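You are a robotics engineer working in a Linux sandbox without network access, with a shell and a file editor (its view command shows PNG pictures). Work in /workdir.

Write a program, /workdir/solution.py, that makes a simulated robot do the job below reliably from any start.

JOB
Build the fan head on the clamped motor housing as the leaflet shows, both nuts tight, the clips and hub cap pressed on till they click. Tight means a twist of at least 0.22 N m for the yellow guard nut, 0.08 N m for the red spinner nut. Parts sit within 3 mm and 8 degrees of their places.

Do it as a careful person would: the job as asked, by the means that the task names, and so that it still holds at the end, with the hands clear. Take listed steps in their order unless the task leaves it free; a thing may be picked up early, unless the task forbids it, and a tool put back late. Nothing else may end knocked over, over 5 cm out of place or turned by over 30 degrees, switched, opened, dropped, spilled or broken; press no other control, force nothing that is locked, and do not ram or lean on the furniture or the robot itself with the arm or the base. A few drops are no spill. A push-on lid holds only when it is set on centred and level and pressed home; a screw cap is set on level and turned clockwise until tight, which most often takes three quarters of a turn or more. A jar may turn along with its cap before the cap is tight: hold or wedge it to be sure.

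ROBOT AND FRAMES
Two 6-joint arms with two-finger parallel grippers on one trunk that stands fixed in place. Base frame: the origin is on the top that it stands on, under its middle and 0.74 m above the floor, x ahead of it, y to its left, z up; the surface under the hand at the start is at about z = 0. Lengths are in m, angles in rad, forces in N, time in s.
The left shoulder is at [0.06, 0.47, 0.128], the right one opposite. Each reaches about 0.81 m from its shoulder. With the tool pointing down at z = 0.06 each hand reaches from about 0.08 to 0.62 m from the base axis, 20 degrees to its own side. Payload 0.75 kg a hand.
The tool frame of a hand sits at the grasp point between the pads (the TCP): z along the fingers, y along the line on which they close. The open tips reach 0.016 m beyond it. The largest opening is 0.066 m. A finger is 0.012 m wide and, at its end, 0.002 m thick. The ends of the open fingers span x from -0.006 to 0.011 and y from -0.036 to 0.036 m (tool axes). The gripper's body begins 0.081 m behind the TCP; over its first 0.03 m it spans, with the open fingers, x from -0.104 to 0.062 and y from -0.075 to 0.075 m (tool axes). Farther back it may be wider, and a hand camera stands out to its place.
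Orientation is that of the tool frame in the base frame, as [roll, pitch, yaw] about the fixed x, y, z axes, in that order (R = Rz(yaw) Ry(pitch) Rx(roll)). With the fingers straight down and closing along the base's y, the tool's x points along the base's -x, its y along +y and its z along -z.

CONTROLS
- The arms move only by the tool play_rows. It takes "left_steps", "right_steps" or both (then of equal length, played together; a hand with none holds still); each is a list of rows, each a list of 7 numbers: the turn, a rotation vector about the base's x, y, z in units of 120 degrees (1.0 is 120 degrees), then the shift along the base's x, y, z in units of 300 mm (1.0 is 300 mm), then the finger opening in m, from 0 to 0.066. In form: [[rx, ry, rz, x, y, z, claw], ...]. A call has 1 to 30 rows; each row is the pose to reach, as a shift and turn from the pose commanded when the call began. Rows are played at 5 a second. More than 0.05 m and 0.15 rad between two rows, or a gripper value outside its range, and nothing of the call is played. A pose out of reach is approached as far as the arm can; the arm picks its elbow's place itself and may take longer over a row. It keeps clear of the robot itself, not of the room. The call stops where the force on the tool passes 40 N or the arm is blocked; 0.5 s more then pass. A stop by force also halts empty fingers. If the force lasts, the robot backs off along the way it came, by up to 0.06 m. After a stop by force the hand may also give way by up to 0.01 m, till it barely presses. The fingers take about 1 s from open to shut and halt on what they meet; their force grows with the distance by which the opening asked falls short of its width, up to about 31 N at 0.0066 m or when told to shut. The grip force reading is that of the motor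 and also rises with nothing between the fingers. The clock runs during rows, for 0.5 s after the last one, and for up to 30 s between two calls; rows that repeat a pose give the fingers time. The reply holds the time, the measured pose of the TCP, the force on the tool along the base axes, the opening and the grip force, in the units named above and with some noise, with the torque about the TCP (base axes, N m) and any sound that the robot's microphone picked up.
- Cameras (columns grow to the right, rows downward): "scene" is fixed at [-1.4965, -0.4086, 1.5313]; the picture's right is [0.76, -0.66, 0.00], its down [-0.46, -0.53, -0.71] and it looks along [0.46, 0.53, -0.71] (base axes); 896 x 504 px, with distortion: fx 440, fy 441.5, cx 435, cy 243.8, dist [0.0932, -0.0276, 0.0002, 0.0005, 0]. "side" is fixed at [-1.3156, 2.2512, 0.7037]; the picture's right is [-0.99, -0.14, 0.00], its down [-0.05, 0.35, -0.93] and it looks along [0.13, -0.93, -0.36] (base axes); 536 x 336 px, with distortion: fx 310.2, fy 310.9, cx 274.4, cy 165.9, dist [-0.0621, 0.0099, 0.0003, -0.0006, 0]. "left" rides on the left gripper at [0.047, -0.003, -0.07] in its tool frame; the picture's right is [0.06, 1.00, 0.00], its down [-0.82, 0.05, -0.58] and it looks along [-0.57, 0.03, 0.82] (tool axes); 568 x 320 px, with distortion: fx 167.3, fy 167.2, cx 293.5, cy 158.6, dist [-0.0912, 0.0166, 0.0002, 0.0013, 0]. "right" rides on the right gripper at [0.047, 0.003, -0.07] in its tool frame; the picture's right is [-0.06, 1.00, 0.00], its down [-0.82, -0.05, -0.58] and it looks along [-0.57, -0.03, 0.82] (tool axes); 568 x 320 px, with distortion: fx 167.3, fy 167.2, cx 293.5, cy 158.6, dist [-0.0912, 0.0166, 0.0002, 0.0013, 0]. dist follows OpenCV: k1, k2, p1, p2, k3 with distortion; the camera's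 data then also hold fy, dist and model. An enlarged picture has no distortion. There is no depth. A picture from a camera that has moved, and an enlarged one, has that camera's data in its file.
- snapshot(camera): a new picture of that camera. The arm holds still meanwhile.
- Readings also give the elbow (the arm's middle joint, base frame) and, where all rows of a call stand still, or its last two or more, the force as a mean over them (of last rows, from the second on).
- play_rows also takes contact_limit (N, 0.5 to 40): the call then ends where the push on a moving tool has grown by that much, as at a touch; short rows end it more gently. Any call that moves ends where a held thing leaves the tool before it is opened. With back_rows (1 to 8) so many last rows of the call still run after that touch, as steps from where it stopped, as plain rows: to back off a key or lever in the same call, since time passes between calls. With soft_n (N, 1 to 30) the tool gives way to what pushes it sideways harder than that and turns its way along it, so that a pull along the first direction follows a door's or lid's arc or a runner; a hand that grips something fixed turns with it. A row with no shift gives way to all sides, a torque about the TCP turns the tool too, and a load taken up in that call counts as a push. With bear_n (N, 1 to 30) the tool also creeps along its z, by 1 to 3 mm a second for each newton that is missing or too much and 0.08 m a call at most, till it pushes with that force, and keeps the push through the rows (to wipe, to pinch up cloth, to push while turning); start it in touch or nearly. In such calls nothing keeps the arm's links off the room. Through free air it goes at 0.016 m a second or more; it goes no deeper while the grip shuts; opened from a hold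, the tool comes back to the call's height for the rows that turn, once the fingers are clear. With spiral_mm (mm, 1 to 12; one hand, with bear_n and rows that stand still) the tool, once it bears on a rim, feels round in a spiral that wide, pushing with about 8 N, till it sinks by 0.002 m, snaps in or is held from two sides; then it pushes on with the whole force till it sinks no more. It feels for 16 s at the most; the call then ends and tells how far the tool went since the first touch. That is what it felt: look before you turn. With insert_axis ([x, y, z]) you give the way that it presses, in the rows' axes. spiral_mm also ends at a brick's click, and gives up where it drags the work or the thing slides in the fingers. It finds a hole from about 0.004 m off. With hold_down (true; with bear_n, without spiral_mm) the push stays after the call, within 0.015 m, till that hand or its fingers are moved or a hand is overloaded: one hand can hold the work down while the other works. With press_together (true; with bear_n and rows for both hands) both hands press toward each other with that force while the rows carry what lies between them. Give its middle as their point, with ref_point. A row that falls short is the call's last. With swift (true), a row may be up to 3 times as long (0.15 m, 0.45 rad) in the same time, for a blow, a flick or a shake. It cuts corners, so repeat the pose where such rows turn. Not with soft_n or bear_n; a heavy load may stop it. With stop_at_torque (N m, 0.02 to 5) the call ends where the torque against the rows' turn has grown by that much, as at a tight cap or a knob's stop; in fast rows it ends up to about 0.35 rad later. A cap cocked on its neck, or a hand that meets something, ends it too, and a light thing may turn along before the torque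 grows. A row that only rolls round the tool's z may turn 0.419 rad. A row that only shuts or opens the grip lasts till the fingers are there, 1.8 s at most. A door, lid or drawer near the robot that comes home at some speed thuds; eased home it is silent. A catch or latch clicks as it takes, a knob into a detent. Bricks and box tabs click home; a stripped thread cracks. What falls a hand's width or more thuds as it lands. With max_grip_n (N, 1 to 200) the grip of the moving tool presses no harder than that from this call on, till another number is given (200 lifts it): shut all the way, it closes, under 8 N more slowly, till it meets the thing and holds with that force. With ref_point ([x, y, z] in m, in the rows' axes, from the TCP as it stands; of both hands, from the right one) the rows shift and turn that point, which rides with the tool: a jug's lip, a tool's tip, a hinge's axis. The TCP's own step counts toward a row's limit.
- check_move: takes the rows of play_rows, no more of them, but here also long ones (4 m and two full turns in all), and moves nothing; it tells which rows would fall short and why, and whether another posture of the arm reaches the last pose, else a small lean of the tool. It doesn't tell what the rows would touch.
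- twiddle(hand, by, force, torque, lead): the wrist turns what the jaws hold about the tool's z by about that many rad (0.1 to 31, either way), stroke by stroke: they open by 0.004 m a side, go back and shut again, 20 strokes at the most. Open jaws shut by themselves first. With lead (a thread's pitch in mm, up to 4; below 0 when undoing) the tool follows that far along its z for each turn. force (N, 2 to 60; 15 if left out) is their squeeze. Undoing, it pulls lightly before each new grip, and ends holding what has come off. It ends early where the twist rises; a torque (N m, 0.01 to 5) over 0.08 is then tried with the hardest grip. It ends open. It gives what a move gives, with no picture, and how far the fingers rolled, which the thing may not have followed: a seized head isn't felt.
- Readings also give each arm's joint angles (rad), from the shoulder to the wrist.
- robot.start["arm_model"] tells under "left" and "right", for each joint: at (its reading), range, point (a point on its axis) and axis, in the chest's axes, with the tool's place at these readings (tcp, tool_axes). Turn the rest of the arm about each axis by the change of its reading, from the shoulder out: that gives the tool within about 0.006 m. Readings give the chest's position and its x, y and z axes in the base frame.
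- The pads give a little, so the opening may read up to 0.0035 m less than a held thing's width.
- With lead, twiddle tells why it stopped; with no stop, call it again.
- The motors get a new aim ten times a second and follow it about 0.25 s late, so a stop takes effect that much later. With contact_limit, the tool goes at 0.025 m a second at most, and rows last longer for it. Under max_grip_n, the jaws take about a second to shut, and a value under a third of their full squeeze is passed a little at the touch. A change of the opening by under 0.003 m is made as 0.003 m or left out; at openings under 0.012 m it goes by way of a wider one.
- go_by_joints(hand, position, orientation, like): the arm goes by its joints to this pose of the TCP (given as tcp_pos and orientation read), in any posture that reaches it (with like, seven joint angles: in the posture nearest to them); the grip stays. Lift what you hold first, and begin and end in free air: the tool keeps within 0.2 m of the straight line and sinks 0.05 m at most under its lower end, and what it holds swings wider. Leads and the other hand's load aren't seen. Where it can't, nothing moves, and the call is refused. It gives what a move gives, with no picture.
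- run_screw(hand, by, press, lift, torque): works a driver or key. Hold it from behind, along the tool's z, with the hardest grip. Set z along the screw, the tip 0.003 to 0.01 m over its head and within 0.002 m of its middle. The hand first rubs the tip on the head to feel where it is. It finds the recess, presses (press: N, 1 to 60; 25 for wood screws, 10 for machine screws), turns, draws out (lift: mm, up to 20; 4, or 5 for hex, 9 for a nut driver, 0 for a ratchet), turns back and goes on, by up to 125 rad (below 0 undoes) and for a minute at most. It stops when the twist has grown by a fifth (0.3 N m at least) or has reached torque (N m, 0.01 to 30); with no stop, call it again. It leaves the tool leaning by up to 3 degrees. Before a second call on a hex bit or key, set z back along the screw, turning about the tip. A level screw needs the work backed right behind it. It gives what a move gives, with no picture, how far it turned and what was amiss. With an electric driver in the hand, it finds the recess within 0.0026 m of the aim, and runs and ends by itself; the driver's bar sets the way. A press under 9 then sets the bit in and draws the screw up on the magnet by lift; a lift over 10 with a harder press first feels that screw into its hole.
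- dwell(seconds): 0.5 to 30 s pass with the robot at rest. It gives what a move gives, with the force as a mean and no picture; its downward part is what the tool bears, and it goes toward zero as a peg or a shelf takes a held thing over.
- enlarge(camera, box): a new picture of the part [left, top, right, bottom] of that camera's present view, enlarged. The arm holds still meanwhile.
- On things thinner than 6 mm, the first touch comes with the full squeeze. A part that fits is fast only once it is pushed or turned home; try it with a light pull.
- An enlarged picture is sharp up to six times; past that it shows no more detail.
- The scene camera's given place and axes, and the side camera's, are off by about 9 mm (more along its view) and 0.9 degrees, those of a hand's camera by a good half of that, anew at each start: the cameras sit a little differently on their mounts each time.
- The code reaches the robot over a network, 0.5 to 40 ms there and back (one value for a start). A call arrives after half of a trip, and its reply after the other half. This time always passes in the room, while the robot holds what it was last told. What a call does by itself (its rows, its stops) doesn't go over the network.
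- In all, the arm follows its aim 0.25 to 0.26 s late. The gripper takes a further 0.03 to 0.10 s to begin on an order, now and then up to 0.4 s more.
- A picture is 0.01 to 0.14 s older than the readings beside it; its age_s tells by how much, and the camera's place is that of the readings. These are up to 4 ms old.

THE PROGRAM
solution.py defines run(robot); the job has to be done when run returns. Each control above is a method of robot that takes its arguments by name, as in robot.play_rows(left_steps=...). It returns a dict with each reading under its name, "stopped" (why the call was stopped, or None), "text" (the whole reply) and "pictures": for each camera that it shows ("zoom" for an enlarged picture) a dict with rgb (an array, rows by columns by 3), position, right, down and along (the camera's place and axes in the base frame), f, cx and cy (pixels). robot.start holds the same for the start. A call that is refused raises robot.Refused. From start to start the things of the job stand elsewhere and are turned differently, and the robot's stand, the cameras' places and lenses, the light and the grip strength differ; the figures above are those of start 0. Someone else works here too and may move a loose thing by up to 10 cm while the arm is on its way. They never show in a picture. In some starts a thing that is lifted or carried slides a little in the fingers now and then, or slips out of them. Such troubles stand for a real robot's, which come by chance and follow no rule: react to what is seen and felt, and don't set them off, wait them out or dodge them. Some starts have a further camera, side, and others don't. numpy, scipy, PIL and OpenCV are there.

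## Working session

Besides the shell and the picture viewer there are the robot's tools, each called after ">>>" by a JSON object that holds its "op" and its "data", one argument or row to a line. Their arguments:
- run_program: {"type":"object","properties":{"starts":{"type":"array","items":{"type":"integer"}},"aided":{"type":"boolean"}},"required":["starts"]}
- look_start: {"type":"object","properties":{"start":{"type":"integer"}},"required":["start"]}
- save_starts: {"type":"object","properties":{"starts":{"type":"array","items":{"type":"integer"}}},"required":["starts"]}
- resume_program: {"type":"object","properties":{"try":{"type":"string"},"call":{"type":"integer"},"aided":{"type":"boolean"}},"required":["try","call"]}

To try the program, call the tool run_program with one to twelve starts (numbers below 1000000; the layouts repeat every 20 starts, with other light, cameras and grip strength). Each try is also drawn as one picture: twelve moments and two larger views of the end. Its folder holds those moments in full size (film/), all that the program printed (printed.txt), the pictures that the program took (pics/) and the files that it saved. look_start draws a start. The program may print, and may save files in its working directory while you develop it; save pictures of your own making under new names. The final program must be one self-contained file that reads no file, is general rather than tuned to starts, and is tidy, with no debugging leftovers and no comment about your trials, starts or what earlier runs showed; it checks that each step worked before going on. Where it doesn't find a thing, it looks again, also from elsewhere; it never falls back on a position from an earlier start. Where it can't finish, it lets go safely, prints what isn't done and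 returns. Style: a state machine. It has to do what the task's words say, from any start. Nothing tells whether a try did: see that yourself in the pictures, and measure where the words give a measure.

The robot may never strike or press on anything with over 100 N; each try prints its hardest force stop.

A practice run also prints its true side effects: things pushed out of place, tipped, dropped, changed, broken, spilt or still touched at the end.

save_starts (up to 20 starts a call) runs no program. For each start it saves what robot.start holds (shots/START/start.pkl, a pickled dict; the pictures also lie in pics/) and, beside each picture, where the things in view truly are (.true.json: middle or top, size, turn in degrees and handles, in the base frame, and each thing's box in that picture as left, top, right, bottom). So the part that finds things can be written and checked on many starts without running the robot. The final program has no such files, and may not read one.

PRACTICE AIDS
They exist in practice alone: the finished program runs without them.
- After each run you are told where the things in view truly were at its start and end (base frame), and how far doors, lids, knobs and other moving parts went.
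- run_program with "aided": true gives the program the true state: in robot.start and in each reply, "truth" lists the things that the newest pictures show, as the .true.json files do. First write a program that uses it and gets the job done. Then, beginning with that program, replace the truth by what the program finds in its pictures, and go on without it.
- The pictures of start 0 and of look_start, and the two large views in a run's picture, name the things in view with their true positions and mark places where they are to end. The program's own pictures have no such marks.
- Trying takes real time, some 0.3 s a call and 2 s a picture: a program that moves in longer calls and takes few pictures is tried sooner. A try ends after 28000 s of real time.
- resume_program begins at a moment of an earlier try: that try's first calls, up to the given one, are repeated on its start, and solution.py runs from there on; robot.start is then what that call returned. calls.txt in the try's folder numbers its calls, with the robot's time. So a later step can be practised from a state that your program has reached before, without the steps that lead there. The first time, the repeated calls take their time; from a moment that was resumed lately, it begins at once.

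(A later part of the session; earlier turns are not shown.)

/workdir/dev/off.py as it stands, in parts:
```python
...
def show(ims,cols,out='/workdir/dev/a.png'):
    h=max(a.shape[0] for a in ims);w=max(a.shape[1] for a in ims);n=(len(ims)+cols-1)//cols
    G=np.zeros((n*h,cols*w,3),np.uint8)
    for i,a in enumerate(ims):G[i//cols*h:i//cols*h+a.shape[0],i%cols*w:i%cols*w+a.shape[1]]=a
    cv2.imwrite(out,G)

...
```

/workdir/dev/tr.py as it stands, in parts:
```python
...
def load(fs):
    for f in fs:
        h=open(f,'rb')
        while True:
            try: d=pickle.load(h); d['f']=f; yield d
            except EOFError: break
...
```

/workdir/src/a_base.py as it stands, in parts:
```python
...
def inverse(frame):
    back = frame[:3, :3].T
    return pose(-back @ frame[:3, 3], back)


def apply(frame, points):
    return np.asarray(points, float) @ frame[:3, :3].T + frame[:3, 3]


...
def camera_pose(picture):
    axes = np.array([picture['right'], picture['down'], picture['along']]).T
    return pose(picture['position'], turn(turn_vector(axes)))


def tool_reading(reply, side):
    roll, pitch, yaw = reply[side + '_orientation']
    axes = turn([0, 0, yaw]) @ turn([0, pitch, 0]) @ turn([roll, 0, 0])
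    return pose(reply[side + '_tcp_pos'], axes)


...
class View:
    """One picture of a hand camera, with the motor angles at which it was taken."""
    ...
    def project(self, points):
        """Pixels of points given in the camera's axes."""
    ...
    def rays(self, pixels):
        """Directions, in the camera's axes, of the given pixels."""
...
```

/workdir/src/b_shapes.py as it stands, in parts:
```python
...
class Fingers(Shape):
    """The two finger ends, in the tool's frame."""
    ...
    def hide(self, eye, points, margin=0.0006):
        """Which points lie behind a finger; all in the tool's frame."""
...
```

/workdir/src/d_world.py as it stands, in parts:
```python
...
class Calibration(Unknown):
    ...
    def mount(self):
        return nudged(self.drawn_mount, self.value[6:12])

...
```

View /workdir/dev/a.png

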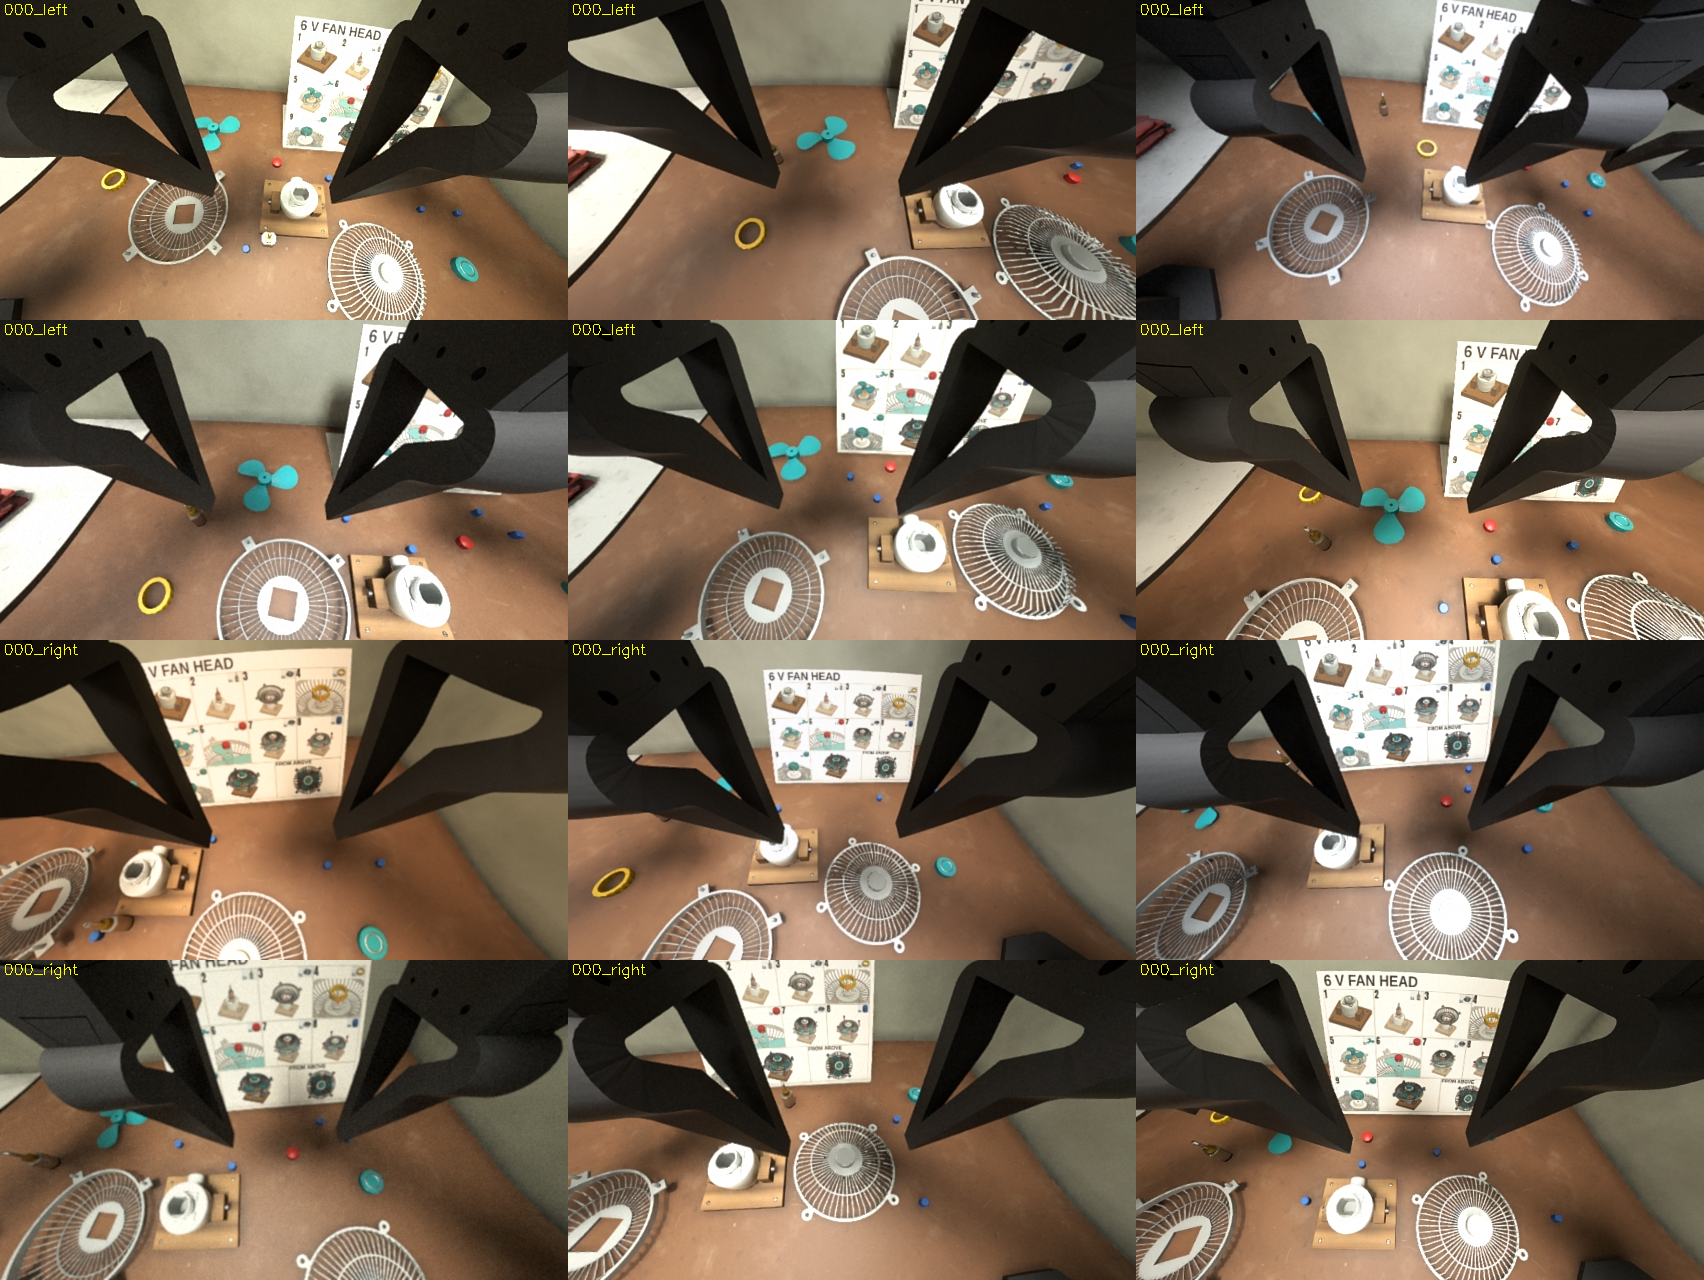

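```bash
cd /workdir && cat > dev/h1.py <<'EOF'
exec(open('/workdir/dev/off.py').read())
ims=[]
def one(v,mount,w):
    u,vv=np.meshgrid(np.arange(v.width),np.arange(v.height));r=v.rays(np.stack([u,vv],-1).reshape(-1,2))
    P=apply(mount,r*0.3);eye=mount[:3,3]
    m=Fingers(w).hide(eye,P).reshape(v.height,v.width)
    a=np.ascontiguousarray((255*(v.rgb[:,:,::-1]/255)**0.6).astype(np.uint8))
    cs,_=cv2.findContours(m.astype(np.uint8),cv2.RETR_LIST,cv2.CHAIN_APPROX_NONE);cv2.drawContours(a,cs,-1,(0,255,0),1)
    for z in np.arange(-0.07,0.011,0.01):
        for y in np.arange(-0.12,0.121,0.01):
            p=v.project(apply(inverse(mount),[0.02,y,z]));cv2.circle(a,(int(p[0]),int(p[1])),1+(abs(z+.04)<1e-6),(0,255,255) if abs(y*100)%5>0.01 and abs(y*100)%5<4.99 else (0,0,255),-1)
    ims.append(cv2.resize(a[::-1,::-1],None,fx=1.5,fy=1.5))
for s,side in((2,'left'),(8,'right')):
    st=pickle.load(open(f'shots/{s}/start.pkl','rb'));one(View(st['pictures'][side]),inverse(tool_reading(st,side))@camera_pose(st['pictures'][side]),.066)
for f in('runs/024_start4/s319_guard.pkl','runs/025_start4/s344_guard.pkl'):
    d=pickle.load(open(f,'rb'));one(View(d['pic']),d['mount'],d['opening'])
show(ims,2)
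EOF
python3 dev/h1.py
```

```text
(no output)
```

View /workdir/dev/a.png

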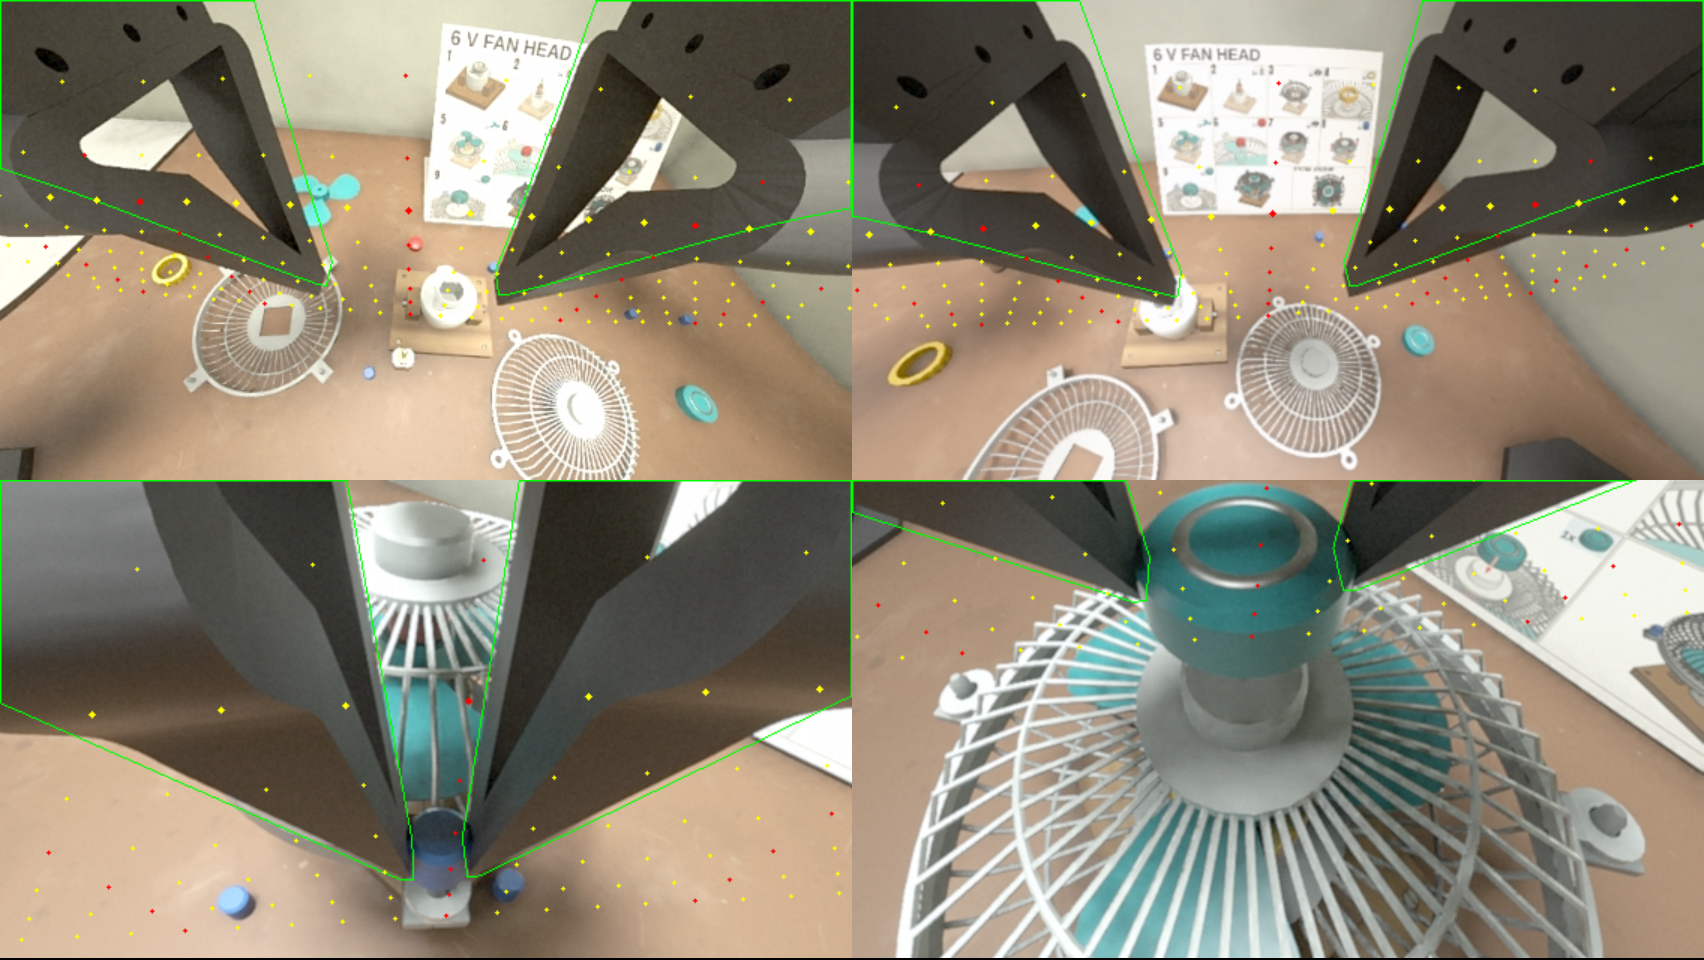

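```bash
cd /workdir && cat > dev/h2.py <<'EOF'
exec(open('/workdir/dev/off.py').read())
import json
np.set_printoptions(precision=3)
C=[];crops={}
for s in range(20):
  st=pickle.load(open(f'shots/{s}/start.pkl','rb'))
  for side in('left','right'):
    v=View(st['pictures'][side]);m=np.median(v.rgb[:110,120:450].reshape(-1,3),0);C.append([*(m/m.sum()),m.sum()/3])
    for t in json.load(open(f'shots/{s}/pics/000_{side}.true.json'))['things']:
        if t['name']=='fan motor':
            l,tp,r,b=t['box'];c=((l+r)/2,(tp+b)/2);a=cv2.getRectSubPix(v.rgb.astype(np.uint8),(56,56),c)
            crops.setdefault(t['name'],[]).append(cv2.resize(a[::-1,::-1,::-1],None,fx=3,fy=3,interpolation=cv2.INTER_CUBIC))
C=np.array(C);print(C.mean(0),C.std(0),C.min(0),C.max(0))
show(crops['fan motor'],9)
EOF
python3 dev/h2.py
```

```text
Traceback (most recent call last):
  File "/workdir/dev/h2.py", line 11, in <module>
    l,tp,r,b=t['box'];c=((l+r)/2,(tp+b)/2);a=cv2.getRectSubPix(v.rgb.astype(np.uint8),(56,56),c)
             ~^^^^^^^
KeyError: 'box'
```

View /workdir/dev/a.png

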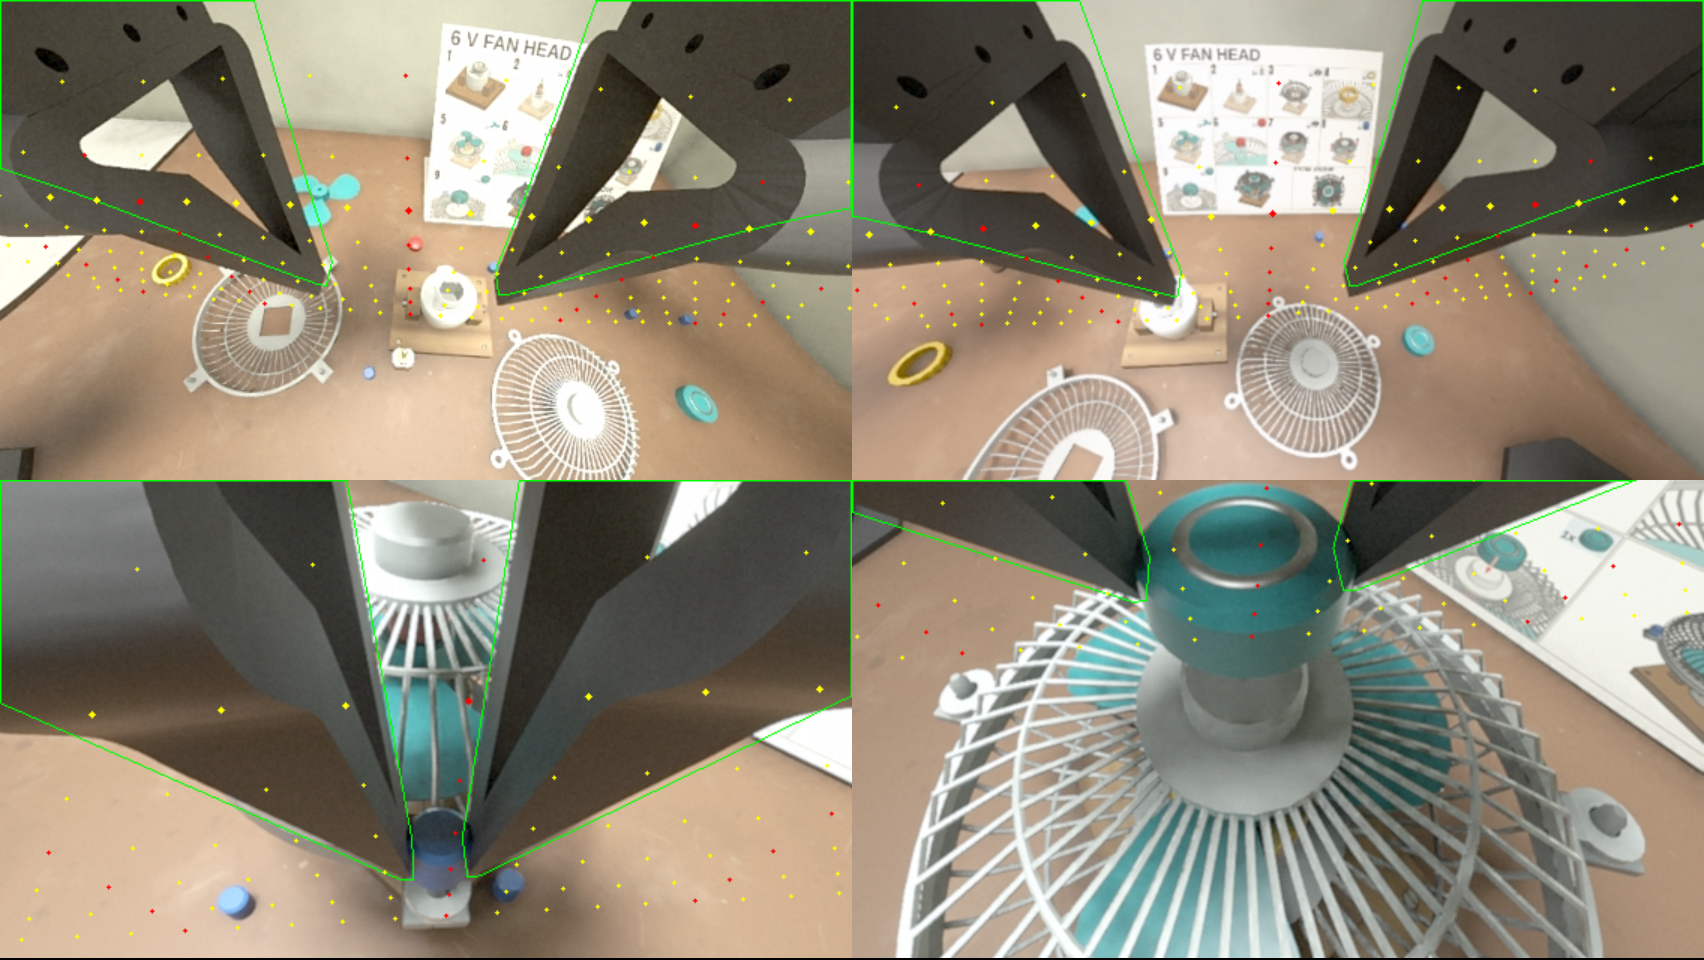

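```bash
cd /workdir && python3 -c "
import json;d=json.load(open('shots/2/pics/000_left.true.json'));print(list(d));print(d['things'][0])"; K=$(python3 -c "
import json;d=json.load(open('/workdir/shots/2/pics/000_left.true.json'));print([k for k in d['things'][0] if 'box' in k or 'pix' in k][0])"); sed -i "s/t\['box'\]/t['$K']/" dev/h2.py; python3 dev/h2.py
```

```text
['time_s', 'things']
{'name': 'fan motor', 'centre': [0.288, 0.03, 0.039], 'size': [0.028, 0.022, 0.077], 'yaw': -92.0, 'tilt': 0, 'foot_top_z': [0.0, 0.077], 'box': [292, 72, 306, 89]}Traceback (most recent call last):
  File "/workdir/dev/h2.py", line 11, in <module>
    l,tp,r,b=t['box'];c=((l+r)/2,(tp+b)/2);a=cv2.getRectSubPix(v.rgb.astype(np.uint8),(56,56),c)
             ~^^^^^^^
KeyError: 'box'
```

View /workdir/dev/a.png

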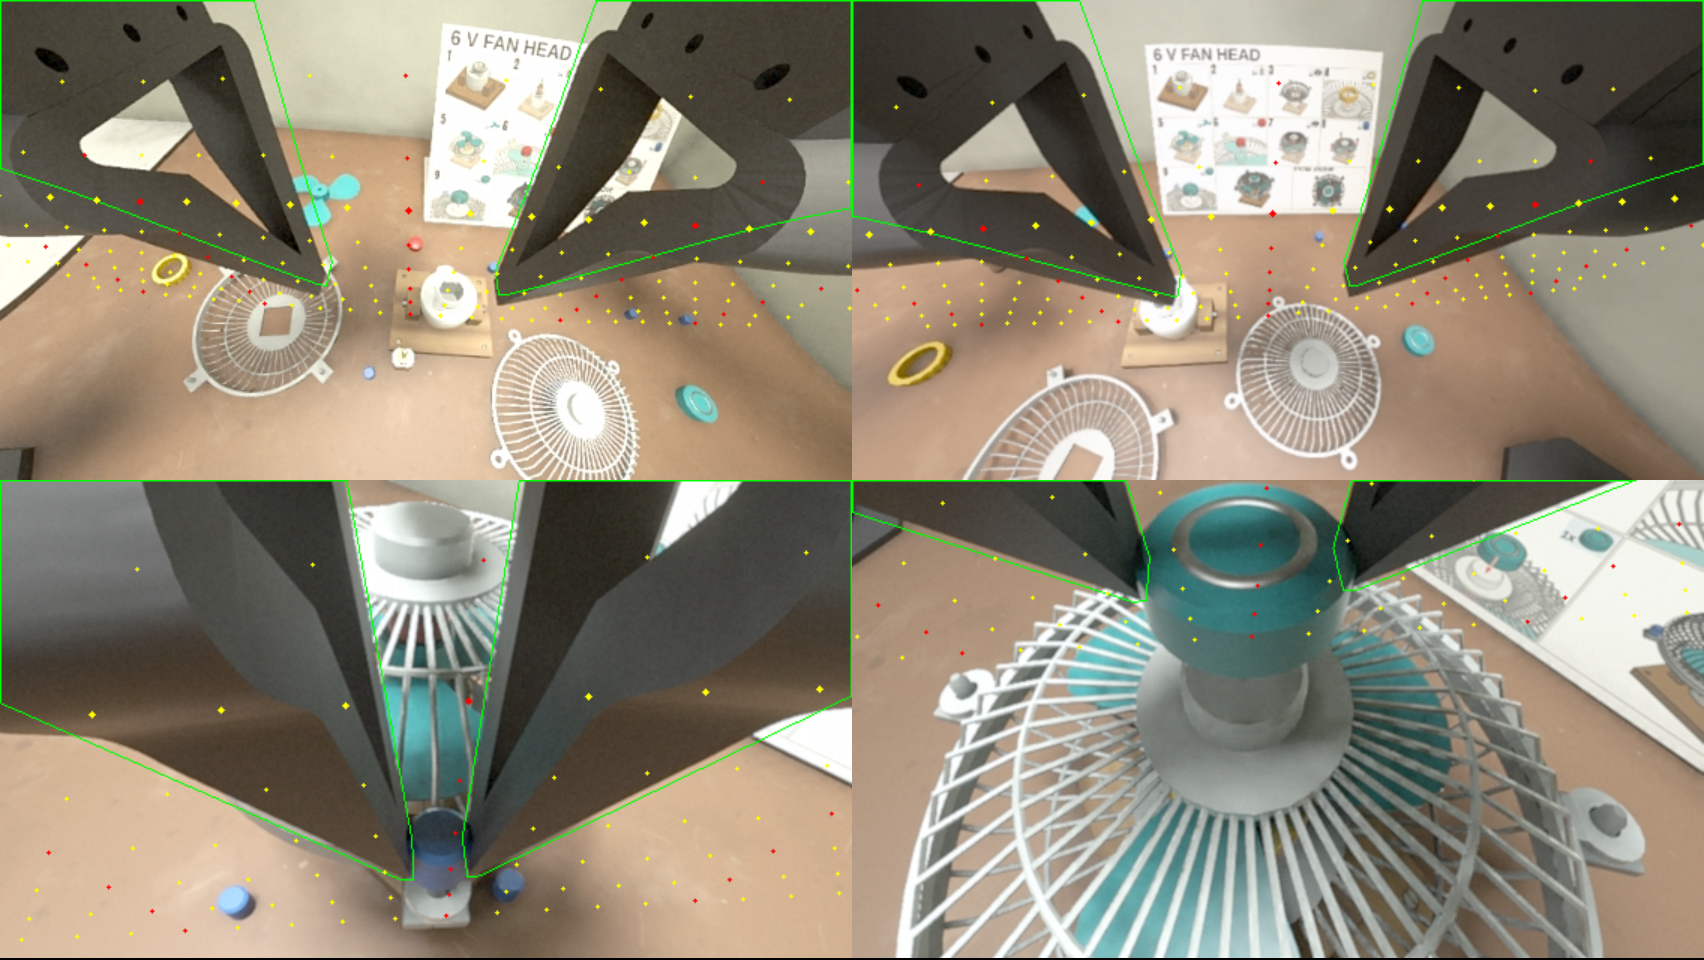

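```bash
cd /workdir && sed -i "s/if t\['name'\]=='fan motor':/if t['name']=='fan motor' and 'box' in t:/" dev/h2.py; python3 dev/h2.py
```

```text
[  0.413   0.328   0.259 128.404] [ 0.014  0.003  0.013 16.946] [ 0.383  0.322  0.229 97.333] [  0.447   0.336   0.293 176.667]
```

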